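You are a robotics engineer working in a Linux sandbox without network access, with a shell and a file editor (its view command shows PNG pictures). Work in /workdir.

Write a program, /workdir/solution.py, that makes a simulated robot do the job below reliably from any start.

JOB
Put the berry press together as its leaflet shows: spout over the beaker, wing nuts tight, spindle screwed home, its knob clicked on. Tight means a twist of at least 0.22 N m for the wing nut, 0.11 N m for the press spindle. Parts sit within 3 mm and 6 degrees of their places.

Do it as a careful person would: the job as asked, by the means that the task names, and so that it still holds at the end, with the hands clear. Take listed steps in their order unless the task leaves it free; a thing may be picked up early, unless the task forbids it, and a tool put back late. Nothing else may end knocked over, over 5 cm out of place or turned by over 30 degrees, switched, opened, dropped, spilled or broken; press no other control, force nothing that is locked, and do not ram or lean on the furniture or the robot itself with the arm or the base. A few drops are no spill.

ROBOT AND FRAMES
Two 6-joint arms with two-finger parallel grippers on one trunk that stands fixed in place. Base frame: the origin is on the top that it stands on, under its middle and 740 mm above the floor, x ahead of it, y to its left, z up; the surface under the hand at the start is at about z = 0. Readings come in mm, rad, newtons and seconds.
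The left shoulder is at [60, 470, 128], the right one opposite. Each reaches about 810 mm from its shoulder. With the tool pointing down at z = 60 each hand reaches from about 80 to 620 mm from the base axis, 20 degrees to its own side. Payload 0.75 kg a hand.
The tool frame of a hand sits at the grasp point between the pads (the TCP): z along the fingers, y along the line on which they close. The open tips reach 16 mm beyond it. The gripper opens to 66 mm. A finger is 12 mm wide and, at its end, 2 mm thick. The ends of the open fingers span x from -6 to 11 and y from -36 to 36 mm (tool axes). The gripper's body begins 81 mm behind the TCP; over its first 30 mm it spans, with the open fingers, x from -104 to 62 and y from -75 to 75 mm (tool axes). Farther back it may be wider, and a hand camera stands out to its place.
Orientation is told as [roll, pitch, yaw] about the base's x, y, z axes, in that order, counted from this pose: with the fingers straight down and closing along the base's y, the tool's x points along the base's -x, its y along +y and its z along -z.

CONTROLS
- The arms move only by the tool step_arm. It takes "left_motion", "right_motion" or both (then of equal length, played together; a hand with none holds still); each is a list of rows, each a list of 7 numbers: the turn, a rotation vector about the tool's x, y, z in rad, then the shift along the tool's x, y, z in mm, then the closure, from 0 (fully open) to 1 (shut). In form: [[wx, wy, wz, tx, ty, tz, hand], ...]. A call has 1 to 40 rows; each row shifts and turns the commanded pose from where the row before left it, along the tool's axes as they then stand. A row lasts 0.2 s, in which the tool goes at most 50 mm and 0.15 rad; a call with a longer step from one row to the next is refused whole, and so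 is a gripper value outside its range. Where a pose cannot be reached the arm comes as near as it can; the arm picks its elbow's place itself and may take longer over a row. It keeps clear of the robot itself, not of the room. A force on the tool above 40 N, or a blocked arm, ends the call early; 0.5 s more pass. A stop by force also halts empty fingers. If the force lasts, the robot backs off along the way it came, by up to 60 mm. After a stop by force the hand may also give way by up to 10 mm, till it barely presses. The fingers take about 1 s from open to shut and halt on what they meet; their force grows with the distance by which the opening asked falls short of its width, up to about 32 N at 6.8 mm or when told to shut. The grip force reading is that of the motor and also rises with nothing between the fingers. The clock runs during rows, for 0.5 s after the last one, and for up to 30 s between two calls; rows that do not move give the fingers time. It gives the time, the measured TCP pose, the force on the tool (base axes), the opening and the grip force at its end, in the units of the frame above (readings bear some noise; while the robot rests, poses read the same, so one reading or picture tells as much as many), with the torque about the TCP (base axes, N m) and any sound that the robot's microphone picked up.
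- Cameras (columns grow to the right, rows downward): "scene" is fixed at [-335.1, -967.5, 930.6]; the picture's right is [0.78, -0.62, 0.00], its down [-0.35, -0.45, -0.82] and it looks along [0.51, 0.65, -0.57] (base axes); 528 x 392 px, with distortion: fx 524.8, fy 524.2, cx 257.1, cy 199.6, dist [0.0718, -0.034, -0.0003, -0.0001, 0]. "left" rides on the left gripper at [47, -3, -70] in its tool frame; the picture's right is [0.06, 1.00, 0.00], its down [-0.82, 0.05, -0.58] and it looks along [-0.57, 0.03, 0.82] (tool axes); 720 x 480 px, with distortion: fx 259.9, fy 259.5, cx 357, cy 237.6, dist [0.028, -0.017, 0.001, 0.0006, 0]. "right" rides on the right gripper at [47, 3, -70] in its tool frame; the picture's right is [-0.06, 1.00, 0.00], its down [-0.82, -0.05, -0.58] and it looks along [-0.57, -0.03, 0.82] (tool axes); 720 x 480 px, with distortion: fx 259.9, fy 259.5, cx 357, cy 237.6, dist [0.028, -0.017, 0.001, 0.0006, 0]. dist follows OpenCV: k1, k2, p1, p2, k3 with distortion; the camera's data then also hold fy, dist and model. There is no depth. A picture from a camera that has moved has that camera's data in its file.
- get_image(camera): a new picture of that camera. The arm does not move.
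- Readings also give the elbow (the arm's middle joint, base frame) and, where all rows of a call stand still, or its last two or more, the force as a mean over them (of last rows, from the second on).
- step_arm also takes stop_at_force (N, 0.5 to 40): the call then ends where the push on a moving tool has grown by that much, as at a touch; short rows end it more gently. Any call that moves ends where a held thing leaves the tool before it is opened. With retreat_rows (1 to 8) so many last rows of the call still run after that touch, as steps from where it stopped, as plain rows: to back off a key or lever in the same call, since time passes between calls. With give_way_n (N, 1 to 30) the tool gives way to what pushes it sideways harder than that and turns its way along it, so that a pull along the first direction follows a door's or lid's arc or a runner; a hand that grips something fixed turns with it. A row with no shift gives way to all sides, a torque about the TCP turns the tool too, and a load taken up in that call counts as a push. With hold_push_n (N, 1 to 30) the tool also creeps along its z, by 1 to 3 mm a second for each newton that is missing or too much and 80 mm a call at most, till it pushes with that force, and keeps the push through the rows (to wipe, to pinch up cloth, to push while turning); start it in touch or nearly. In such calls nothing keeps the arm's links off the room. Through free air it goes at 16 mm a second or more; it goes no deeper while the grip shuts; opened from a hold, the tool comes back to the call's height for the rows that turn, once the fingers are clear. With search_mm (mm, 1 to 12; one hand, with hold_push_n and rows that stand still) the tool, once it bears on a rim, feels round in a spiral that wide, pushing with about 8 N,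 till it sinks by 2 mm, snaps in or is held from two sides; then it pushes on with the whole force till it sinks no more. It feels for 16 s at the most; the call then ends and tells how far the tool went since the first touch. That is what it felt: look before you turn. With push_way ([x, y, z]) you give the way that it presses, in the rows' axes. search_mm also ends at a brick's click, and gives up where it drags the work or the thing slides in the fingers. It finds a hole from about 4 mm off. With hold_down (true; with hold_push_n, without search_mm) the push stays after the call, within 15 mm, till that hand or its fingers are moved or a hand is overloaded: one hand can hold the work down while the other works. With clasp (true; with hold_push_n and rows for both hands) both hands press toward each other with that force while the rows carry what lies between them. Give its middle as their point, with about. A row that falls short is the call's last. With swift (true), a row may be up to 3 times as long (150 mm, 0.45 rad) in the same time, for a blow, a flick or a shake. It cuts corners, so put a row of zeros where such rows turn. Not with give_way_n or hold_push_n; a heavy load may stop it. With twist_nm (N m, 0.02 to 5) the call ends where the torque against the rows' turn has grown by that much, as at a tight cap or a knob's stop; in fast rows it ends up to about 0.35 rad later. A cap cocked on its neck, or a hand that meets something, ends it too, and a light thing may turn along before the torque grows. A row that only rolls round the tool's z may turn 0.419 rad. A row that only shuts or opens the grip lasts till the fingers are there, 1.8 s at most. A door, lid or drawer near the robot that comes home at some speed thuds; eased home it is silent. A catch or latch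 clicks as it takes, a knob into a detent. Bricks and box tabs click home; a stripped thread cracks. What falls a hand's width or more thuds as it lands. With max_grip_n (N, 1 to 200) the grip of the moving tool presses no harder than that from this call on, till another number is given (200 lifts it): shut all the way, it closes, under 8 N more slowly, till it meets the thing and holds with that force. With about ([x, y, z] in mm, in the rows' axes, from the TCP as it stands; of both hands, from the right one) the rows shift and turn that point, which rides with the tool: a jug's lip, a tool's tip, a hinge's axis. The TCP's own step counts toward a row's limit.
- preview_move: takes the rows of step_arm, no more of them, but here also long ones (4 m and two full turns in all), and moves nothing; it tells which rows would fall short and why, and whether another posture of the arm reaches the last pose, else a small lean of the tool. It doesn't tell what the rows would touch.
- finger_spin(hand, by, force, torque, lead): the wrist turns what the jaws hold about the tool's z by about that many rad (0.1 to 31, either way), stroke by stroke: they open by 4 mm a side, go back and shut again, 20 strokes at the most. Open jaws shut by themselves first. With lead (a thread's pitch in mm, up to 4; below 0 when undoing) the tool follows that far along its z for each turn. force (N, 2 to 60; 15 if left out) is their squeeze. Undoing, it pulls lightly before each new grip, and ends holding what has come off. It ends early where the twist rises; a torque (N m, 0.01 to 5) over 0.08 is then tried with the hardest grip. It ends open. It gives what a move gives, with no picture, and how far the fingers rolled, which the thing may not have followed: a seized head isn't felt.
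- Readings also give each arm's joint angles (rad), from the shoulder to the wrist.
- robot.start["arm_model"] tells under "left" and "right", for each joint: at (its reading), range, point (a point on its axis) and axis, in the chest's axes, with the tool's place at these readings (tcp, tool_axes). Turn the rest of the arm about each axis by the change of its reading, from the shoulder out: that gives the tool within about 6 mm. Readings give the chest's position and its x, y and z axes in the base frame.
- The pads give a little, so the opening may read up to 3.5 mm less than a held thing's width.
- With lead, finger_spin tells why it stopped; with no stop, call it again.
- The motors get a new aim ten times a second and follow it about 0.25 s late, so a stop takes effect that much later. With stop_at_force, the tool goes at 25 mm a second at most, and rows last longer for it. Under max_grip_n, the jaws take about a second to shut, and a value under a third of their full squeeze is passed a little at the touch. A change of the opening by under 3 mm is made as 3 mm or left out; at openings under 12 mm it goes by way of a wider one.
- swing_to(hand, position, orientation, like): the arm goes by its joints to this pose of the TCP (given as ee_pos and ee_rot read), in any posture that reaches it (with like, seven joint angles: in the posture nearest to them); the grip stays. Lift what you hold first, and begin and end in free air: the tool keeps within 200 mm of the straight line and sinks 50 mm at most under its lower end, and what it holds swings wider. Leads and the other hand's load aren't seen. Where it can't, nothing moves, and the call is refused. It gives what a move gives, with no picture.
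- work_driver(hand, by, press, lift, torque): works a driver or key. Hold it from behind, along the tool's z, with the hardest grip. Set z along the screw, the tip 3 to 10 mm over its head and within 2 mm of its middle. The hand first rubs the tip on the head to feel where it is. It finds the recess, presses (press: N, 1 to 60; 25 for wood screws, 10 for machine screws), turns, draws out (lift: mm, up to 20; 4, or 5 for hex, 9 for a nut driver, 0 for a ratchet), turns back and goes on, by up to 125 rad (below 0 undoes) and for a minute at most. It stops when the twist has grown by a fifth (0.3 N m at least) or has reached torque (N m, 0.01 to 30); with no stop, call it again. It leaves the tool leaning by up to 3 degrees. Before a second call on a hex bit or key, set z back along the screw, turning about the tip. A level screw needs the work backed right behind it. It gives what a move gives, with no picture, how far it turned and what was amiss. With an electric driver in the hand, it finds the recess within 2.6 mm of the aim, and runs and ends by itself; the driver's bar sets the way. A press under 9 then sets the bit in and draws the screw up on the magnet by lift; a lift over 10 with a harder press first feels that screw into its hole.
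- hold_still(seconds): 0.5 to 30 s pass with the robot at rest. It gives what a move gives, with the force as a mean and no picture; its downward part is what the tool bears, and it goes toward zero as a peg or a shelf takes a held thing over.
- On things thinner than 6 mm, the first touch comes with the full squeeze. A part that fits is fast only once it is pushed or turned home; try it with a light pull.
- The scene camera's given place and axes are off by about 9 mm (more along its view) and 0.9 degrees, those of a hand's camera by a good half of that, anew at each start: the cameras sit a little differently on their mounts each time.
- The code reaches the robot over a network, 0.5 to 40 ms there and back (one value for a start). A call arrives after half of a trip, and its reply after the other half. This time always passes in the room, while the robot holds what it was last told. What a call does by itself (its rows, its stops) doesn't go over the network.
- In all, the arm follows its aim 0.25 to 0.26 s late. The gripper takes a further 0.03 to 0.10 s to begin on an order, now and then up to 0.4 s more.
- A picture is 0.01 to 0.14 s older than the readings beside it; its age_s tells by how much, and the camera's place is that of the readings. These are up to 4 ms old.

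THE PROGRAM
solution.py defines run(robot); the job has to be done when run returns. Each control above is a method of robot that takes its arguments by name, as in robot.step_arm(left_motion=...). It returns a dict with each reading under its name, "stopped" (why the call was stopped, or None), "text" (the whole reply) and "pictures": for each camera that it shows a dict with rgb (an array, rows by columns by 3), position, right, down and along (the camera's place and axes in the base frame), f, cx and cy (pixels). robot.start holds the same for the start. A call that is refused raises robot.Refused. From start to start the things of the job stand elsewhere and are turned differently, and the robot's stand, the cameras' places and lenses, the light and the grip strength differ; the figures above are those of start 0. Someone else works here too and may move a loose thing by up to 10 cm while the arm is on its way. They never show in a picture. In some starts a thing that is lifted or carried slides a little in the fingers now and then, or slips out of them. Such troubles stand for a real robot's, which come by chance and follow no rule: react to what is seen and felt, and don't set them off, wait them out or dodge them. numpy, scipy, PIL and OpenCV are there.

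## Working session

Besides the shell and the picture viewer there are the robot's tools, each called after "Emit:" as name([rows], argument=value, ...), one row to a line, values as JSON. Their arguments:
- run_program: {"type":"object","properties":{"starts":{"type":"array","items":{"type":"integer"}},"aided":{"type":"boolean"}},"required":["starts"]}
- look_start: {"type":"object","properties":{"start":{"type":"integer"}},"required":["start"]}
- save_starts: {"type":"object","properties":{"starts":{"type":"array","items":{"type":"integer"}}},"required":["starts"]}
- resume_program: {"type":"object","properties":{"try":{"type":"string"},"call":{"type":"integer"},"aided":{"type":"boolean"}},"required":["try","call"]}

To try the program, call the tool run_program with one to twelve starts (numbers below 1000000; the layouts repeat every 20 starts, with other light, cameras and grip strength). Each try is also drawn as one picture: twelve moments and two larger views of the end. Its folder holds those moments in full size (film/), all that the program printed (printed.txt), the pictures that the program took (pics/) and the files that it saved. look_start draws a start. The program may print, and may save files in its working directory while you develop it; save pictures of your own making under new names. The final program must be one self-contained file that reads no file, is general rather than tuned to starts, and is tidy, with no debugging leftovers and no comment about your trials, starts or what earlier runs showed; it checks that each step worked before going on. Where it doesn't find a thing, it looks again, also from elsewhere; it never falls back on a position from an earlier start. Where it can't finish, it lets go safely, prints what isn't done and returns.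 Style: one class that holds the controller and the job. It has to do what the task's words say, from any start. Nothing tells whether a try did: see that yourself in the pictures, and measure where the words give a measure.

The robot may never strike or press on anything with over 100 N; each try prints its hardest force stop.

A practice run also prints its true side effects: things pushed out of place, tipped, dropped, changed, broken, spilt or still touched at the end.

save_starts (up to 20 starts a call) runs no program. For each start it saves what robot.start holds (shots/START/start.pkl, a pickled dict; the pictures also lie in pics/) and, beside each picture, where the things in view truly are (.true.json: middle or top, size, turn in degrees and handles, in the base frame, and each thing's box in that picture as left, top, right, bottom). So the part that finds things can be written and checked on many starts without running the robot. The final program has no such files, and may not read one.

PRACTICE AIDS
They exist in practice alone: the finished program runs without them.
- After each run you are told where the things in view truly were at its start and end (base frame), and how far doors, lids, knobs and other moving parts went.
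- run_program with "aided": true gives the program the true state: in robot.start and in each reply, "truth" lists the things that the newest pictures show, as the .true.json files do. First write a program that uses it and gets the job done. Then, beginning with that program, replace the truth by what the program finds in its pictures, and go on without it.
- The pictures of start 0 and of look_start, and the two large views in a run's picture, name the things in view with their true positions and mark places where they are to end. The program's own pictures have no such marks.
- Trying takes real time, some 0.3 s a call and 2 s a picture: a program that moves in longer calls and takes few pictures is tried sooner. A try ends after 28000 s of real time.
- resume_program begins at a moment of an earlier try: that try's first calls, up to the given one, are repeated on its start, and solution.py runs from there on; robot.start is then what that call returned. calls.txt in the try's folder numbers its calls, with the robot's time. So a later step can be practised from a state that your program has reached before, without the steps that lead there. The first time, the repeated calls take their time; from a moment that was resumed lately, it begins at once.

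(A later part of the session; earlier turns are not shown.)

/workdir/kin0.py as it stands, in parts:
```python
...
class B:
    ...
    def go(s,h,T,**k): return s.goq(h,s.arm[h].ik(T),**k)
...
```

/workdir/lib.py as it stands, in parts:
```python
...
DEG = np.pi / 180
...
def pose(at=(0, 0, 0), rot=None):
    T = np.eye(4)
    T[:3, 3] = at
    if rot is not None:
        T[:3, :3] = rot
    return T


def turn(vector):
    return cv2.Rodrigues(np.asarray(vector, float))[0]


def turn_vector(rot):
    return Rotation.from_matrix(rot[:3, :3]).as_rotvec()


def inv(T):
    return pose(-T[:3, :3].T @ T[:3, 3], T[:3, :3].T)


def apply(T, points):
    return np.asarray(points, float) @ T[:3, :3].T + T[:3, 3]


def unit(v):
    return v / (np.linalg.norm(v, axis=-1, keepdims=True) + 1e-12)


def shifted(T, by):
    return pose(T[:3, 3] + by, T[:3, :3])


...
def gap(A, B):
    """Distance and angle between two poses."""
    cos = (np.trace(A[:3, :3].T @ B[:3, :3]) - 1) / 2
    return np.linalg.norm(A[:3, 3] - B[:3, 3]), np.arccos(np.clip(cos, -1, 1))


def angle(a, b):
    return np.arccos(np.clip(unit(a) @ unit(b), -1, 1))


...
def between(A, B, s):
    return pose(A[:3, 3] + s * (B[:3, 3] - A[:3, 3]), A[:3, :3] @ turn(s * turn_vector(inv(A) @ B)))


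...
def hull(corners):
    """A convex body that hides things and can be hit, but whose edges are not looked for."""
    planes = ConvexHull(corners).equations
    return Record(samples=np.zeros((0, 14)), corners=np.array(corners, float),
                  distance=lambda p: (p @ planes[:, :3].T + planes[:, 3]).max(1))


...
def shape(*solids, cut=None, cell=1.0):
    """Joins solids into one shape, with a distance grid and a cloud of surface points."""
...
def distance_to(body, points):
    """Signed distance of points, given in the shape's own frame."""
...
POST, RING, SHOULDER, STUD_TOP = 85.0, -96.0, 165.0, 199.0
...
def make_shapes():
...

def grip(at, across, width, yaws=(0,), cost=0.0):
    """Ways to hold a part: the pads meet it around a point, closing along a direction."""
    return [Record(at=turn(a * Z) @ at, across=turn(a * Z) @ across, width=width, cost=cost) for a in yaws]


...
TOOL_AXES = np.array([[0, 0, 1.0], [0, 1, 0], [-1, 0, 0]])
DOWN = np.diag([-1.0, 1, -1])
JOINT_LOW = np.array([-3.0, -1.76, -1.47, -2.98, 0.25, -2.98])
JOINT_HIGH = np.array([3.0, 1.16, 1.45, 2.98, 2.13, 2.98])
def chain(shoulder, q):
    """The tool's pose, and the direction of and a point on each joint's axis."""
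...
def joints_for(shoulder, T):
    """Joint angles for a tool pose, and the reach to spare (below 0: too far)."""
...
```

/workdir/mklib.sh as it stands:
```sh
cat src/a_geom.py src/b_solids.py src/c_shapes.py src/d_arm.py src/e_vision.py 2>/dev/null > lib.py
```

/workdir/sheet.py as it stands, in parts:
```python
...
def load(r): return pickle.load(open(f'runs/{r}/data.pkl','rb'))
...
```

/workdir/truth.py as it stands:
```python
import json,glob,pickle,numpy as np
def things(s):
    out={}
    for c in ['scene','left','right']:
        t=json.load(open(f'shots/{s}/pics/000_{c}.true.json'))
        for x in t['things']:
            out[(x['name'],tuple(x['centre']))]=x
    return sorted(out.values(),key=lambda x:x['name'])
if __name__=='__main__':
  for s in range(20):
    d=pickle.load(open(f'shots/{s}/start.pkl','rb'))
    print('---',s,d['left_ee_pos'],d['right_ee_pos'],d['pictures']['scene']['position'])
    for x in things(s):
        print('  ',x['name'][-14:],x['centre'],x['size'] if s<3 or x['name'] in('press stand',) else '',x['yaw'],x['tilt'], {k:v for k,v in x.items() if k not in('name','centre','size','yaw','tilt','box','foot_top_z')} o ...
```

```bash
cd /workdir; cat >> src/d_arm.py <<'E'


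def reach_cost(q, spare):
    """How awkward a posture is; infinite beyond the arm's limits."""
    margin = np.minimum(q - JOINT_LOW, JOINT_HIGH - q).min()
    if spare < 6 or margin < 0:
        return np.inf
    return max(0, 1 - spare / 40) ** 2 + max(0, 1 - margin / 0.3) ** 2 + 0.05 * q[3] ** 2 + 0.02 * q[5] ** 2


def servo_lead(shoulder, q, way):
    """How far the motors' aim has to lie ahead of the soft joints, against friction and weight."""
    T, axes, points = chain(shoulder, q)
    lever = (axes * np.cross(T[:3, 3] - 110 * T[:3, 2] - points, -Z)).sum(1) / 100
    friction = np.array([0.16, 0.05 + 0.16 * abs(lever[1]), 0.38, 0.13, 0.14, 0.18])
    return (way * friction - lever * [0, 0.25, 0.12, 0.55, 0.46, 0]) * DEG


def eased(count):
    """Fractions of a move that starts and ends gently."""
    return (1 - np.cos(np.pi * np.arange(1, count + 1) / count)) / 2
E
cat > src/f_control.py <<'E'


class Trouble(Exception):
    """A step did not work as planned."""


class PressJob:
    """The controller of both arms and the job that they do."""

    def __init__(self, robot):
        self.robot, self.reading = robot, robot.start
        self.shapes = make_shapes()
        self.arms = [self.new_arm("left", 1), self.new_arm("right", -1)]
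        self.things = {}
        self.views, self.matches = [], []

    def new_arm(self, name, side):
        """An arm's state. Its joint offsets and its camera's mount are calibrated from pictures."""
        picture = self.robot.start["pictures"][name]
        rot = Rotation.from_euler("xyz", self.reading[name + "_ee_rot"]).as_matrix() @ DOWN
        camera = Rotation.from_matrix(np.c_[picture["right"], picture["down"], picture["along"]]).as_matrix()
        return Record(name=name, side=side, shoulder=np.array([60, 470 * side, 128.0]),
                      signs=np.array([-side, 1, 1, -side, 1, -side]), offsets=np.zeros(6),
                      mount=pose([47.2, -2.84 * side, -70], rot.T @ camera), aim=None, goal=None,
                      way=np.zeros(6), trim=np.zeros(6), noise=np.zeros(6), closure=0.0, held=None)

    # ------------------------------------------------------------ moving

    def call(self, arm, control, **arguments):
        self.reading = getattr(self.robot, control)(**arguments)
        arm.noise = np.zeros(6)
        return self.reading["stopped"]

    def read_joints(self, arm):
        angles = np.array(self.reading[arm.name + "_joint angles"])
        return angles[[0, 1, 3, 4, 5, 6]] * arm.signs - [0, 0, np.pi / 2, 0, 0, 0]

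    def joints(self, arm):
        return self.read_joints(arm) + arm.offsets + arm.noise

    def tool(self, arm):
        return chain(arm.shoulder, self.joints(arm))[0]

    def goal(self, arm):
        return chain(arm.shoulder, arm.goal)[0]

    def width(self, arm):
        return self.reading[arm.name + "_width"]

    def aim_for(self, arm, q):
        return chain(arm.shoulder, q - arm.offsets + arm.trim + servo_lead(arm.shoulder, q, arm.way))[0]

    def rebase(self, arm):
        """Takes up the arm's present pose after a call that left its command elsewhere."""
        arm.goal, arm.way, arm.trim = self.joints(arm), np.zeros(6), np.zeros(6)
        arm.aim = chain(arm.shoulder, self.read_joints(arm))[0]

    def sync(self, arm):
        """Sets the commanded pose, on which all rows build, to a known one."""
        self.rebase(arm)
        arm.aim = self.aim_for(arm, arm.goal)
        self.call(arm, "swing_to", hand=arm.name, position=arm.aim[:3, 3].tolist(),
                  orientation=Rotation.from_matrix(arm.aim[:3, :3] @ DOWN).as_euler("xyz").tolist())

    def play(self, arm, path, rest=1, **options):
        """Follows a path of true joint angles. Returns why it was stopped, if it was."""
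        rows = []
        for q in path:
            arm.way = np.clip(arm.way + (q - arm.goal) / 0.002, -1, 1)
            aim = self.aim_for(arm, q)
            count = int(max(np.divide(gap(arm.aim, aim), (48, 0.145)))) + 1
            for left in range(count, 0, -1):
                following = between(arm.aim, aim, 1 / left)
                step = inv(arm.aim) @ following
                rows.append([*turn_vector(step), *step[:3, 3], arm.closure])
                arm.aim = following
            arm.goal = q
        rows += [[0] * 6 + [arm.closure]] * rest
        for first in range(0, len(rows), 40):
            motion = np.array(rows[first:first + 40], float).tolist()
            stopped = self.call(arm, "step_arm", **{arm.name + "_motion": motion}, **options)
            if stopped:
                self.rebase(arm)
                return stopped
        return None

    def sweep(self, arm, start, end, pace=1.0):
        """The path from one set of joint angles to another."""
        marks = [chain(arm.shoulder, q)[0] for q in np.linspace(start, end, 6)]
        rows = sum(max(np.divide(gap(a, b), (30, 0.09))) for a, b in zip(marks, marks[1:]))
        return [start + s * (end - start) for s in eased(int(rows / pace) + 2)]

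    def line(self, arm, start, end, step=12.0):
        """The path on which the tool goes straight from one pose to another."""
        rows = int(max(np.divide(gap(start, end), (step, step / 200)))) + 2
        path = [joints_for(arm.shoulder, between(start, end, s)) for s in eased(rows)]
        if min(spare for _, spare in path) < -2 or abs(np.diff([q for q, _ in path], axis=0)).max() > 1:
            raise Trouble("a straight move is out of reach")
        return [q for q, _ in path]

    def follow(self, arm, path, **options):
        stopped = self.play(arm, path, **options)
        if stopped:
            raise Trouble(f"the {arm.name} arm was stopped: {stopped}")

    def slide(self, arm, T, step=12.0):
        self.follow(arm, self.line(arm, self.goal(arm), T, step))

    def nudge(self, arm):
        """Corrects the motors' aim by what the joints still miss."""
        miss = arm.goal - self.joints(arm)
        miss[abs(miss) < 0.07 * DEG] = 0
        arm.trim = np.clip(arm.trim + miss * np.where(miss * arm.way > 0, 0.9, 0.3), -2 * DEG, 2 * DEG)
        arm.way = np.where(miss == 0, arm.way, np.sign(miss))
        self.follow(arm, [arm.goal])

    def settle(self, arm, within=1.0, point=(0, 0, 0), tries=4):
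        for _ in range(tries):
            if np.linalg.norm(apply(self.tool(arm), point) - apply(self.goal(arm), point)) < within:
                break
            self.nudge(arm)

    def set_opening(self, arm, opening, force=200):
        arm.closure = float(np.clip(1 - opening / OPEN, 0, 1))
        self.play(arm, [], rest=2 if opening else 4, max_grip_n=force)
E
sed -i 's/^DOWN = np.diag/OPEN = 66.0\nDOWN = np.diag/' src/d_arm.py
cat > src/g_plan.py <<'E'

    # ------------------------------------------------------------ planning

    def bodies(self, without=()):
        return [(thing.shape, thing.pose) for thing in self.things.values()
                if thing.pose is not None and not any(thing is other for other in without)]

    def room(self, without=()):
        """A distance grid of all that can be hit. Table and board lie a little lower in it, so
        that the fingertips may come close to them."""
        cell, origin, size = 4.0, np.array([-100, -660, -12.0]), np.array([220, 330, 115])
        grid = np.tile(np.minimum(origin[2] + cell * np.arange(size[2]) + MARGIN, 60).astype(np.float32), (*size[:2], 1))
        for body, T in self.bodies(without) + [(self.shapes["robot"], pose())]:
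            T = shifted(T, -MARGIN * Z) if body is self.shapes["board"] else T
            skin = apply(T, body.skin)
            low = np.clip((skin.min(0) - 48 - origin) // cell, 0, size).astype(int)
            high = np.clip((skin.max(0) + 52 - origin) // cell, 0, size).astype(int)
            part = grid[low[0]:high[0], low[1]:high[1], low[2]:high[2]]
            nodes = origin + cell * (low + np.indices(part.shape).reshape(3, -1).T)
            np.minimum(part, distance_to(body, apply(inv(T), nodes)).reshape(part.shape), out=part)
        return Record(grid=grid, origin=origin, cell=cell)

    def finger_points(self, opening):
        one = self.shapes["finger"].skin + opening / 2 * Y
        return np.vstack([one, one * [1, -1, 1]])

    def hand_points(self, opening, load=None):
        """Points on the hand and what it holds, each with the extra room that it needs."""
        fingers, palm = self.finger_points(opening), self.shapes["palm"].skin
        parts = [np.c_[fingers, np.clip((10 - fingers[:, 2]) / 20, 0, 3)], np.c_[palm, np.full(len(palm), 5)]]
        if load is not None:
            parts.append(np.c_[apply(load.in_hand, load.shape.skin), np.zeros(len(load.shape.skin))])
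        return np.vstack(parts)

    def clearance(self, room, arm, path, hand):
        """The least distance of the hand and the forearm from the room along a path."""
        points = []
        for q in path:
            T, _, joints = chain(arm.shoulder, q)
            points += [np.c_[apply(T, hand[:, :3]), hand[:, 3]], np.c_[np.linspace(*joints[2:4], 8), np.full(8, 38)]]
        points = np.vstack(points)
        return (np.minimum(distance_to(room, points[:, :3]), points[:, 2] + MARGIN) - points[:, 3]).min()

    def route(self, arm, end, room):
        """A free path to the given joint angles: direct, or by way of raised postures."""
        hand, start = self.hand_points(self.width(arm), arm.held), arm.goal
        near = [self.clearance(room, arm, [q], hand) - 1.5 for q in (start, end)]

        def free(a, b):
            path = self.sweep(arm, a, b, 0.6)
            for q in path[len(path) // 2:] + path[:len(path) // 2]:
                need = min(ROUTE_MARGIN, *(room_there + 60 * abs(q - there).max() for room_there, there in zip(near, (start, end))))
                if self.clearance(room, arm, [q], hand) < need:
                    return False
            return True

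        def raised(q, by):
            T = chain(arm.shoulder, q)[0]
            inward = unit((arm.shoulder - T[:3, 3]) * [1, 1, 0])
            for back in (0, 30, 60, 100, 150):
                q_up, spare = joints_for(arm.shoulder, shifted(T, by * Z + back * inward))
                if spare > 10:
                    break
            return np.clip(q_up, JOINT_LOW, JOINT_HIGH)

        def detours():
            yield []
            for by in (40, 90, 150, 220):
                yield from ([raised((start + end) / 2, by)], [raised(start, by)], [raised(end, by)],
                            [raised(start, by), raised(end, by)])
            random = np.random.default_rng(0)
            for _ in range(200):
                yield [raised(q + random.normal(0, 0.2, 6), random.uniform(30, 250)) for q in (start, end)]

        for stops in detours():
            legs = list(zip([start] + stops, stops + [end]))
            if all(free(a, b) for a, b in legs):
                return [q for a, b in legs for q in self.sweep(arm, a, b)]
        raise Trouble(f"no free way for the {arm.name} arm")

    def travel(self, arm, T, room=None):
        arm.trim = np.zeros(6)
        self.follow(arm, self.route(arm, joints_for(arm.shoulder, T)[0], room or self.room([arm.held])))

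    def park(self, arm):
        T = pose([250, 480 * arm.side, 290], DOWN)
        if gap(self.goal(arm), T)[0] > 20:
            self.travel(arm, T)

    def holds(self, kind, most=70):
        """The poses that the tool can have in a part's frame while it holds the part."""
        for spot, lean, side in product(KINDS[kind].grips, range(-most, most + 1, 5), (1, -1)):
            if lean % 10 and abs(lean) > 45:
                continue
            y, z = side * spot.across, turn(lean * DEG * spot.across) @ -Z
            T = pose(spot.at - (16 - spot.depth) * z, np.c_[np.cross(y, z), y, z])
            body = self.shapes[kind]
            if all(distance_to(body, apply(T, self.finger_points(w))).min() > least
                   for w, least in ((spot.width + 1, -1.5), (min(spot.width + 10, OPEN), 0.8))):
                yield Record(tool=T, width=spot.width, lean=abs(lean) * DEG)

    def best_access(self, arm, room, tools, opening, lift, limit=np.inf):
        """Of several tool poses, the best one at which the hand can come, close or open, and go.
        It comes or goes along its own axis with open fingers, and straight up by the given lift."""
        rated = []
        for T in tools:
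            stations = [joints_for(arm.shoulder, S) for S in (T, shifted(T, lift * Z), shifted(T, -BACK_OFF * T[:3, 2]))]
            if abs(np.ptp([q for q, _ in stations], axis=0)).max() < 1:
                rated.append((np.mean([reach_cost(*s) for s in stations]), T, [q for q, _ in stations]))
        best, hand = Record(cost=limit, tool=None), self.hand_points(opening)
        for cost, T, (there, above, behind) in sorted(rated, key=lambda item: item[0]):
            if cost >= best.cost:
                break
            free = self.clearance(room, arm, [there], hand)
            if free >= MARGIN:
                free = min(free, self.clearance(room, arm, [above, behind, (there + above) / 2, (there + behind) / 2], hand))
                cost += max(0, 1 - (free - MARGIN) / 6)
            if free >= MARGIN and cost < best.cost:
                best = Record(cost=cost, tool=T)
        return best

    def plan_move(self, thing, source, target, lift, room, arms=None):
        """The best arm and grip to take a part from one pose to another, or None."""
        kind, best = KINDS[thing.kind], None
        for hold in sorted(self.holds(thing.kind), key=lambda hold: hold.lean):
            for arm in arms or self.arms:
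                limit = (best.cost if best else np.inf) - hold.lean ** 2
                picks = [source @ pose(rot=turn(a * Z)) @ hold.tool for a in kind.pick_yaws]
                pick = self.best_access(arm, room, picks, min(hold.width + 2 * PICK_PLAY, OPEN), PICK_LIFT, limit)
                if pick.tool is None:
                    continue
                tilt = angle(pick.tool[:3, 2], -Z) ** 2
                places = [target @ pose(rot=turn(a * Z)) @ hold.tool for a in kind.yaws]
                place = self.best_access(arm, room, places, min(hold.width + 2 * PLACE_PLAY, OPEN), lift, limit - pick.cost - tilt)
                if place.tool is not None:
                    best = Record(arm=arm, width=hold.width, pick=inv(source) @ pick.tool, place=inv(target) @ place.tool,
                                  cost=hold.lean ** 2 + tilt + pick.cost + place.cost)
        return best
E
python3 - <<'E'
import re
s=open('/workdir/src/c_shapes.py').read()
s=s[:s.index('def grip(')]+'''def grips(at, across, width, depth, yaws=(0,)):
    """Ways to hold a part: the pads close along a direction on a point, their tips a depth beyond it."""
    return [Record(at=turn(a * Z) @ at, across=turn(a * Z) @ across, width=width, depth=depth) for a in yaws]


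ROUND, HALF = np.arange(24) * 15 * DEG, (0, np.pi)
KINDS = dict(
    beaker=Record(yaws=ROUND, pick_yaws=ROUND, force=10, grips=grips(36 * Z, X, 50, 12)),
    pan=Record(yaws=[0], pick_yaws=[0], force=30, grips=grips(14 * Z, X, 7.8, 7, ROUND[:12])),
    disc=Record(yaws=ROUND, pick_yaws=ROUND, force=25, grips=grips(18 * Z, X, 22, 7)),
    basket=Record(yaws=ROUND, pick_yaws=ROUND, force=30, grips=grips((42.7, 0, 58), X, 5.4, 11)),
    plate=Record(yaws=ROUND, pick_yaws=ROUND, force=25, grips=grips(50 * Z, X, 23.6, 11)),
    bar=Record(yaws=HALF, pick_yaws=HALF, force=30, grips=grips(11.5 * Z, Y, 29.6, 8)),
    nut=Record(yaws=ROUND, pick_yaws=HALF, force=20, grips=grips(14 * Z, X, 39.4, 5)),
    spindle=Record(yaws=ROUND, pick_yaws=ROUND, force=30, grips=grips(66.8 * Z, X, 28.5, 8)),
    knob=Record(yaws=ROUND, pick_yaws=ROUND, force=30, grips=grips(11.5 * Z, X, 55.6, 8)))

MARGIN, ROUTE_MARGIN = 3.0, 14.0       # least clearance at the work and on the way
PICK_PLAY, PLACE_PLAY = 8.0, 5.0       # gap between each open finger and the part
PICK_LIFT, BACK_OFF = 40.0, 45.0
'''
open('/workdir/src/c_shapes.py','w').write(s)
E
echo 'cat src/[a-z]_*.py > lib.py' > mklib.sh; sh mklib.sh
cat > dev0.py <<'E'
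# offline helpers: a job with true poses from the saved starts
from lib import *
import pickle,time
from truth import things as true_things
np.set_printoptions(precision=2,suppress=True,linewidth=170)
NAMES={'berry press board':'board','berry press leaflet':'leaflet','press stand':'stand','juice beaker':'beaker','juice pan':'pan','drain disc':'disc','stave basket':'basket','pressing plate':'plate','cross bar':'bar','wing nut':'nut','press spindle':'spindle','spindle knob':'knob','spindle block':'block'}
def true_pose(t,S):
    k=NAMES[t['name']];yaw,tilt=t['yaw']*DEG,t['tilt']*DEG
    R=turn(yaw*Z)
    if k in('nut','spindle'): R=R@turn(tilt*X)
    mid={'stand':[0,-30,99.5],'pan':[0,-15,10.5],'knob':[0,0,11.5]}.get(k,S[k].middle)
    return pose(np.array(t['centre'])-R@mid,R)
def offline(s,job=None):
    start=pickle.load(open(f'/workdir/shots/{s}/start.pkl','rb'))
    job=job or PressJob(Record(start=start));job.things={}
    for t in true_things(s):
        k=NAMES[t['name']]
        if k in job.shapes:
            n=k if k not in job.things else k+'2'
            job.things[n]=Record(name=n,kind=k,shape=job.shapes[k],pose=true_pose(t,job.shapes))
    return job
E
cat > t12.py <<'E'
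from dev0 import *
import sys
G=dict(beaker=([0,RING,11],20),pan=([0,0,62.2],25),disc=([0,0,66.2],32),basket=([0,0,66.2],38),plate=([0,0,90],60),bar=([0,0,165],48),nut=([POST,0,195],18),nut2=([-POST,0,195],18),spindle=([0,0,168],32),knob=([0,0,235],22))
job=None
for s in map(int,sys.argv[1:]):
    job=offline(s,job);o=[];t=time.time()
    for n,(at,lift) in G.items():
        th=job.things[n];T=job.things['stand'].pose@pose(at);room=job.room([th])
        p=job.plan_move(th,th.pose,T,lift,room)
        o.append(f"{n}:{p.arm.name[0]} {angle((th.pose@p.pick)[:3,2],-Z)/DEG:.0f}/{angle((T@p.place)[:3,2],-Z)/DEG:.0f} c{p.cost:.1f}" if p else n+':NONE')
        th.pose=T
    print(s,round(time.time()-t),' '.join(o),flush=True)
E
python3 t12.py 0 11 & python3 t12.py 5 2; wait
```

```text
5 20 beaker:l 0/0 c0.0 pan:l 5/5 c0.2 disc:l 0/0 c0.0 basket:r 25/25 c0.4 plate:r 30/30 c1.2 bar:r 35/35 c1.5 nut:l 20/20 c1.3 nut2:r 30/60 c1.8 spindle:l 24/60 c1.7 knob:r 40/40 c1.2
0 21 beaker:l 15/15 c0.2 pan:l 35/35 c1.6 disc:r 25/25 c0.6 basket:r 0/0 c0.0 plate:r 5/5 c0.0 bar:r 10/10 c0.3 nut:NONE nut2:NONE spindle:l 35/45 c1.1 knob:r 15/15 c0.4
2 15 beaker:l 20/20 c0.4 pan:l 0/0 c0.2 disc:l 5/5 c0.0 basket:r 0/0 c0.0 plate:r 0/0 c0.0 bar:r 0/0 c0.1 nut:r 40/50 c1.3 nut2:r 40/50 c1.3 spindle:l 29/45 c0.9 knob:r 10/10 c0.2
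11 16 beaker:l 0/0 c0.0 pan:l 5/5 c0.2 disc:l 0/0 c0.0 basket:l 20/20 c0.3 plate:r 60/60 c2.9 bar:l 15/15 c0.5 nut:l 10/10 c0.1 nut2:NONE spindle:NONE knob:l 40/40 c1.3
```

```bash
cd /workdir; python3 - <<'E'
s=open('src/g_plan.py').read()
s=s.replace("np.arange(size[2]) + MARGIN, 60)","np.arange(size[2]) + SUNK, 60)").replace("shifted(T, -MARGIN * Z)","shifted(T, -SUNK * Z)").replace("points[:, 2] + MARGIN)","points[:, 2] + SUNK)")
s=s.replace("    def clearance(self",'''    def above_support(self, T, opening):
        """The tool pose, raised if need be so that the fingertips clear the table and the board."""
        points, board = apply(T, self.finger_points(opening)), self.things["board"]
        free = min(points[:, 2].min(), distance_to(board.shape, apply(inv(board.pose), points)).min())
        return shifted(T, max(1.2 - free, 0) * Z)

    def clearance(self''')
open('src/g_plan.py','w').write(s)
s=open('src/c_shapes.py').read()
s=s.replace("PICK_PLAY, PLACE_PLAY","SUNK = 5.5                             # how much lower the table is taken to be in planning\nPICK_PLAY, PLACE_PLAY")
open('src/c_shapes.py','w').write(s)
E
sh mklib.sh
cat > devh.py <<'E'


# ======== development harness
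import pickle,os,sys,time
np.set_printoptions(precision=2,suppress=True,linewidth=200)
LOG=open('log.txt','a')
def P(*a): print(*a,file=LOG,flush=True)
class Proxy:
    def __init__(s,robot,n=0): s.r=robot;s.start=robot.start;s.Refused=robot.Refused;s.n=n;s.truth=robot.start.get('truth');s.f=open('replies.txt','a')
    def __getattr__(s,k):
        def f(**a):
            r=getattr(s.r,k)(**a);s.n+=1
            if r.get('truth'): s.truth=r['truth']
            h=a.get('hand') or ('left' if 'left_motion' in a else 'right')
            d={x:(len(y) if x.endswith('motion') else y) for x,y in a.items() if x not in('position','orientation')}
            extra=[l for l in r['text'].split('\n') if not l.startswith(('left','right','chest','time_s'))] if k!='get_image' else ''
            print(s.n,k,d,r.get('time_s'),r.get(h+'_ee_pos'),r.get(h+'_ee_rot'),'F',r.get(h+'_ft_force'),'T',r.get(h+'_wrist_torque'),'w',r.get(h+'_width'),r.get(h+'_gripper_force'),extra,file=s.f,flush=True)
            return r
        return f
def save_state(job,tag):
    d={k:v for k,v in vars(job).items() if k not in('robot','shapes')}
    for t in job.things.values(): t.shape=None
    pickle.dump((job.robot.n,d),open(f'state_{tag}.pkl','wb'))
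    for t in job.things.values(): t.shape=job.shapes[t.kind]
    P('== state',tag,'call',job.robot.n)
def load_state(cls,robot,path):
    n,d=pickle.load(open(path,'rb'));job=cls.__new__(cls);vars(job).update(d);job.robot=Proxy(robot,n);job.shapes=make_shapes()
    for t in job.things.values(): t.shape=job.shapes[t.kind]
    return job
def show_truth(job,*names):
    for t in job.robot.truth or []:
        if any(n in t['name'] for n in names): P('   truth',t['name'],t['centre'],t['yaw'],t['tilt'],{k:v for k,v in t.items() if k not in('name','centre','yaw','tilt','size','box','foot_top_z')})
def known_start0(job):
    _,PO,_=pickle.load(open('/workdir/geo.pkl','rb'));x=pickle.load(open('/workdir/cams46.pkl','rb'))[1]
    for arm,y in zip(job.arms,(x[18:],x[:18])): arm.offsets=y[:6].copy();arm.mount=arm.mount@pose(y[9:12],turn(y[6:9]))
    for n,T in PO.items(): job.things[n]=Record(name=n,kind=n,shape=job.shapes[n],pose=T)
    job.shapes['leaflet']=shape(hull([(x,y,z) for x,z in((515,0),(710,0),(710,265),(660,265)) for y in(30,460)]),cell=8)
    job.things['leaflet']=Record(name='leaflet',kind='leaflet',shape=job.shapes['leaflet'],pose=pose())
_ms=make_shapes
def make_shapes():
    S=_ms();S.setdefault('leaflet',shape(hull([(x,y,z) for x,z in((515,0),(710,0),(710,265),(660,265)) for y in(30,460)]),cell=8));return S
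def err(job,arm):
    D=job.tool(arm)@inv(job.goal(arm));return job.tool(arm)[:3,3]-job.goal(arm)[:3,3],turn_vector(D)/DEG
def snap(job,arm,*names):
    job.robot.get_image(camera=arm.name);show_truth(job,*names)
def blind_pick(job,th,plan,room):
    arm=plan.arm
    for a in job.arms:
        if a is not arm: job.park(a)
    op=min(plan.width+2*PICK_PLAY,OPEN);T=job.above_support(th.pose@plan.pick,op)
    job.travel(arm,shifted(T,-BACK_OFF*T[:3,2]),job.room());job.set_opening(arm,op);job.settle(arm);P('pre',*err(job,arm),job.width(arm))
    job.slide(arm,shifted(T,-6*T[:3,2]),8);P('near',*err(job,arm));job.nudge(arm);job.slide(arm,T,4);P('at',*err(job,arm));job.settle(arm,1.2);P('at',*err(job,arm))
    job.set_opening(arm,0,KINDS[th.kind].force);P('shut',job.width(arm),job.reading[arm.name+'_gripper_force'],*err(job,arm))
    th.in_hand=inv(T)@th.pose;arm.held=th
    job.slide(arm,shifted(T,PICK_LIFT*Z),8);P('lifted',job.width(arm),*err(job,arm));snap(job,arm,th.kind)
    c=apply(job.tool(arm)@th.in_hand,th.shape.middle);P('   expect',c)
def blind_place(job,th,plan,G,lift,contact,room,release=True):
    arm=plan.arm;T=G@plan.place;pt=th.in_hand[:3,3]
    job.travel(arm,shifted(T,lift*Z),room);P('hover',*err(job,arm));job.slide(arm,shifted(T,(contact+4)*Z),6);P('low',*err(job,arm));job.settle(arm,.8,pt,5);P('low',*err(job,arm));snap(job,arm,th.kind)
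    P('   expect',apply(job.tool(arm)@th.in_hand,th.shape.middle))
    job.slide(arm,shifted(T,-3*Z),3);P('down',*err(job,arm),job.reading[arm.name+'_ft_force']);snap(job,arm,th.kind)
    if release: blind_release(job,th,plan,G)
def blind_release(job,th,plan,G):
    arm=plan.arm
    job.slide(arm,job.tool(arm),3)
    job.set_opening(arm,min(plan.width+2*PLACE_PLAY,OPEN));arm.held=None;th.pose=G
    T=job.goal(arm);job.slide(arm,shifted(T,-BACK_OFF*T[:3,2]),8);snap(job,arm,th.kind,'stand');P('   want',apply(G,th.shape.middle))
E
cat > exp1.py <<'E'
def run(robot):
    job=PressJob(Proxy(robot));known_start0(job)
    for a in job.arms: job.sync(a)
    G=dict(beaker=([0,RING,11],20,7),pan=([0,0,62.2],25,12),disc=([0,0,66.2],32,17),basket=([0,0,66.2],38,8),plate=([0,0,90],60,46),bar=([0,0,165],48,34))
    for n,(at,lift,contact) in G.items():
        th=job.things[n];T=job.things['stand'].pose@pose(at);room=job.room([th]);p=job.plan_move(th,th.pose,T,lift,room)
        P('=====',n,p.arm.name,angle((th.pose@p.pick)[:3,2],-Z)/DEG,job.reading['time_s'])
        blind_pick(job,th,p,room);blind_place(job,th,p,T,lift,contact,room);save_state(job,n)
E
cat lib.py devh.py exp1.py > solution.py; python3 t12.py 0
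```

```text
0 12 beaker:l 15/15 c0.2 pan:l 35/35 c1.6 disc:r 25/25 c0.6 basket:r 0/0 c0.0 plate:r 5/5 c0.0 bar:r 10/10 c0.1 nut:l 22/50 c2.6 nut2:NONE spindle:l 35/45 c1.1 knob:r 15/15 c0.2
```

Emit:
run_program(starts=[0], aided=true)

```text
start 0: the program ran to its end; ended at 284 s after 157 calls; force stops 0; side effects: none; picture: runs/007_start0/film.png
truly, at the start (base frame, mm): press stand middle [342.0, -73.0, 109.0], turned -90.0 degrees; juice beaker middle [240.0, 273.0, 30.0], turned 68.0 degrees; juice pan middle [407.0, 122.0, 20.0], turned -90.0 degrees; drain disc middle [256.0, 135.0, 21.0], turned -25.0 degrees; stave basket middle [422.0, -258.0, 44.0], turned -90.0 degrees; pressing plate middle [479.0, -420.0, 40.0], turned 85.0 degrees; cross bar middle [325.0, -308.0, 20.0], turned -90.0 degrees; wing nut middle [505.0, -19.0, 11.0], turned -161.0 degrees; wing nut middle [205.0, -89.0, 17.0], turned 126.0 degrees; press spindle middle [349.0, 249.0, 21.0], turned -83.0 degrees; spindle knob middle [232.0, -306.0, 21.0], turned -122.0 degrees; spindle block middle [441.0, 239.0, 24.0], turned -90.0 degrees; berry press leaflet middle [614.0, 246.0, 133.0], turned -88.0 degrees; berry press board middle [347.0, -73.0, 5.0], turned -90.0 degrees
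truly, at the end (base frame, mm): press stand middle [342.0, -73.0, 109.0], turned -90.0 degrees; juice beaker middle [275.0, -73.0, 45.0], turned 99.0 degrees; juice pan middle [357.0, -71.0, 82.0], turned -90.0 degrees; drain disc middle [372.0, -70.0, 87.0], turned -72.0 degrees; stave basket middle [371.0, -72.0, 110.0], turned -2.0 degrees; pressing plate middle [371.0, -72.0, 130.0], turned 129.0 degrees; cross bar middle [372.0, -72.0, 185.0], turned -90.0 degrees; wing nut middle [505.0, -19.0, 11.0], turned -162.0 degrees; wing nut middle [205.0, -89.0, 17.0], turned 126.0 degrees; press spindle middle [371.0, 248.0, 22.0], turned -9.0 degrees; spindle knob middle [232.0, -306.0, 21.0], turned -122.0 degrees; berry press board middle [347.0, -73.0, 5.0], turned -90.0 degrees; spindle block middle [441.0, 239.0, 24.0], turned -90.0 degrees; berry press leaflet middle [614.0, 246.0, 133.0], turned -88.0 degrees
```

```bash
cd /workdir; cut -c1-150 runs/007_start0/log.txt
```

```text
===== beaker left 14.999906255621083 6.0
pre [ 0.52 -0.05 -0.62] [-0.01 -0.02  0.14] 65.9
near [-0.47 -0.42  0.43] [-0.12  0.02 -0.01]
at [ 1.02  0.06 -0.52] [ 0.   -0.02 -0.19]
at [ 1.02  0.06 -0.52] [ 0.   -0.02 -0.19]
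shut 47.5 8.8 [ 0.47  0.98 -1.93] [0.05 0.01 0.01]
lifted 47.4 [ 0.71  2.22 -1.11] [0.4  0.04 0.32]
   truth juice beaker [241.0, 275.0, 70.0] 69.0 2 {}
   expect [241.91 276.52  68.59]
hover [-1.21  1.32 -4.61] [ 0.58  0.4  -0.04]
low [-0.31  0.26 -0.71] [0.16 0.28 0.  ]
low [-0.11  0.63  0.11] [-0.04  0.12  0.01]
   truth juice beaker [279.0, -71.0, 51.0] 99.0 2 {}
   expect [276.13 -71.35  51.81]
down [ 0.18 -1.01  7.15] [-0.66 -0.15  0.17] [-0.8, -1.6, 7.1]
   truth juice beaker [279.0, -73.0, 47.0] 97.0 3 {}
   truth press stand [342.0, -73.0, 109.0] -90.0 0 {}
   truth juice beaker [275.0, -73.0, 45.0] 99.0 14 {}
   want [276.29 -71.97  40.7 ]
== state beaker call 23
===== pan left 34.99943121170663 40.9
pre [ 0.05 -0.89 -0.4 ] [-0.23  0.15  0.01] 23.8
near [-0.08 -0.67 -1.11] [0.   0.13 0.01]
at [-1.4  -0.66  1.57] [ 0.02 -0.11 -0.09]
at [ 1.16 -1.8   1.28] [-0.31 -0.33 -0.28]
shut 7.0 31.8 [ 0.13 -0.72  1.6 ] [ 0.02 -0.31 -0.17]
lifted 7.0 [-2.25  3.43 -7.21] [0.81 1.04 0.39]
   truth juice pan [404.0, 129.0, 51.0] -90.0 1 {}
   expect [405.25 126.44  52.48]
hover [-1.33  1.51 -6.51] [0.29 0.38 0.  ]
low [0.21 0.27 0.82] [-0.06 -0.07  0.27]
low [-0.92 -1.1   4.13] [-0.5  -0.09  0.22]
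   truth juice pan [357.0, -72.0, 99.0] -90.0 1 {}
   expect [356.39 -73.27 101.82]
down [ 0.89 -0.05  5.04] [-0.53 -0.46  0.17] [-1.1, 2.4, -1.6]
   truth juice pan [357.0, -71.0, 82.0] -91.0 0 {}
   truth press stand [342.0, -73.0, 109.0] -90.0 0 {}
   truth juice pan [357.0, -71.0, 82.0] -91.0 0 {}
   want [357.29 -72.04  81.7 ]
== state pan call 53
===== disc right 24.999258665051006 96.7
pre [-0.35 -0.12 -0.89] [-0.2  -0.19  0.21] 38.1
near [ 0.3  -0.25 -0.02] [-0.09  0.04  0.05]
at [ 1.92 -0.8   0.32] [-0.09 -0.01 -0.01]
at [0.5  0.48 0.67] [ 0.26 -0.01 -0.23]
shut 20.5 24.3 [ 0.61 -0.31  0.89] [ 0.17 -0.1  -0.19]
lifted 20.5 [-0.34  0.16 -1.51] [0.17 0.1  0.15]
   truth drain disc [254.0, 136.0, 59.0] -25.0 0 {}
   expect [255.81 136.28  59.49]
hover [ 2.4  -0.34  2.72] [-0.09 -0.16 -0.36]
low [2.35 0.05 2.88] [-0.04 -0.15 -0.21]
low [-0.22  0.25 -0.02] [-0.21  0.05  0.12]
   truth drain disc [371.0, -71.0, 101.0] -71.0 1 {}
   expect [372.06 -71.84 108.18]
down [0.77 1.46 8.74] [ 0.43 -0.71  0.02] [-1.4, -0.3, 13.7]
   truth drain disc [372.0, -70.0, 87.0] -72.0 0 {}
   truth press stand [342.0, -73.0, 109.0] -90.0 0 {}
   truth drain disc [372.0, -70.0, 87.0] -72.0 0 {}
   want [372.29 -72.05  87.2 ]
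== state disc call 79
===== basket right 0.001911819965103356 154.8
pre [-1.54 -2.35 -2.09] [-0.04  0.32 -0.19] 21.4
near [ 0.52 -0.94  0.11] [-0.07  0.37 -0.32]
at [-2.33 -0.29 -1.58] [-0.16  0.03  0.02]
at [-0.12  0.1  -0.91] [-0.11  0.14  0.09]
shut 7.0 32.0 [ 1.96 -0.39  0.31] [0.04 0.03 0.12]
lifted 6.9 [ 1.46 -0.26 -2.03] [-0.07  0.37  0.04]
   truth stave basket [422.0, -256.0, 82.0] -91.0 0 {}
   expect [ 423.86 -257.61   82.03]
hover [-2.13 -0.69  0.29] [-0.34  0.43  0.25]
low [-2.24 -0.86 -1.34] [-0.24  0.36  0.24]
low [0.32 1.2  1.29] [ 0.33 -0.03  0.01]
   truth stave basket [372.0, -74.0, 124.0] -1.0 1 {}
   expect [372.62 -70.68 123.51]
down [1.02 0.52 8.32] [ 0.9  -0.41  0.  ] [-0.1, -0.9, 16.6]
   truth stave basket [373.0, -74.0, 116.0] -1.0 2 {}
   truth press stand [342.0, -73.0, 109.0] -90.0 0 {}
   truth stave basket [371.0, -71.0, 110.0] -2.0 0 {}
   want [372.29 -72.05 110.2 ]
== state basket call 108
===== plate right 4.999836221149574 204.8
pre [ 0.39  0.48 -0.08] [ 0.17 -0.29  0.18] 40.0
near [ 0.51  0.17 -1.19] [ 0.21 -0.   -0.45]
at [ 0.37 -0.61 -0.7 ] [-0.08 -0.03  0.14]
at [ 0.37 -0.61 -0.7 ] [-0.08 -0.03  0.14]
shut 22.6 25.0 [ 1.16 -0.51 -1.88] [-0.06 -0.15  0.15]
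lifted 22.6 [-0.07 -0.84 -0.71] [-0.19  0.13  0.57]
   truth pressing plate [478.0, -421.0, 81.0] 85.0 0 {}
   expect [ 478.21 -420.96   79.29]
hover [-2.27  1.18  0.2 ] [-0.46  0.12  0.34]
low [-2.4   0.99 -0.41] [-0.32  0.02  0.26]
low [-0.82 -1.11  0.99] [0.08 0.06 0.01]
   truth pressing plate [370.0, -75.0, 183.0] 129.0 1 {}
   expect [371.44 -73.12 180.99]
down [0.5  0.85 1.28] [ 0.09 -0.4  -0.21] [0.2, -0.3, 0.1]
   truth pressing plate [371.0, -72.0, 131.0] 129.0 1 {}
   truth press stand [342.0, -73.0, 109.0] -90.0 0 {}
   truth pressing plate [371.0, -72.0, 130.0] 129.0 0 {}
   want [372.29 -72.05 130.  ]
== state plate call 132
===== bar right 9.999721239545702 245.0
pre [-0.93 -0.15 -0.28] [ 0.04  0.19 -0.14] 45.4
near [-0.4   1.05  1.04] [-0.11  0.08  0.  ]
at [0.14 0.79 0.79] [ 0.09 -0.04  0.16]
at [0.14 0.79 0.79] [ 0.09 -0.04  0.16]
shut 29.8 31.9 [-0.1   0.95  0.19] [ 0.21 -0.11  0.05]
lifted 29.8 [-1.62 -0.12 -0.57] [-0.08  0.27  0.21]
   truth cross bar [325.0, -309.0, 59.0] -90.0 0 {}
   expect [ 323.45 -307.7    59.44]
hover [-0.76  0.33 -2.13] [-0.57  0.18  0.08]
low [-0.84  0.33 -4.6 ] [-0.89  0.46  0.25]
low [-0.13  0.22 -0.01] [ 0.15  0.17 -0.38]
   truth cross bar [373.0, -73.0, 223.0] -90.0 0 {}
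   expect [372.14 -71.81 222.99]
down [-0.23  1.55  2.41] [ 0.22  0.05 -0.13] [5.7, 6.6, 1.9]
   truth cross bar [373.0, -72.0, 185.0] -90.0 0 {}
   truth press stand [342.0, -73.0, 109.0] -90.0 0 {}
   truth cross bar [372.0, -72.0, 185.0] -90.0 0 {}
   want [372.29 -72.05 185.  ]
== state bar call 157
```

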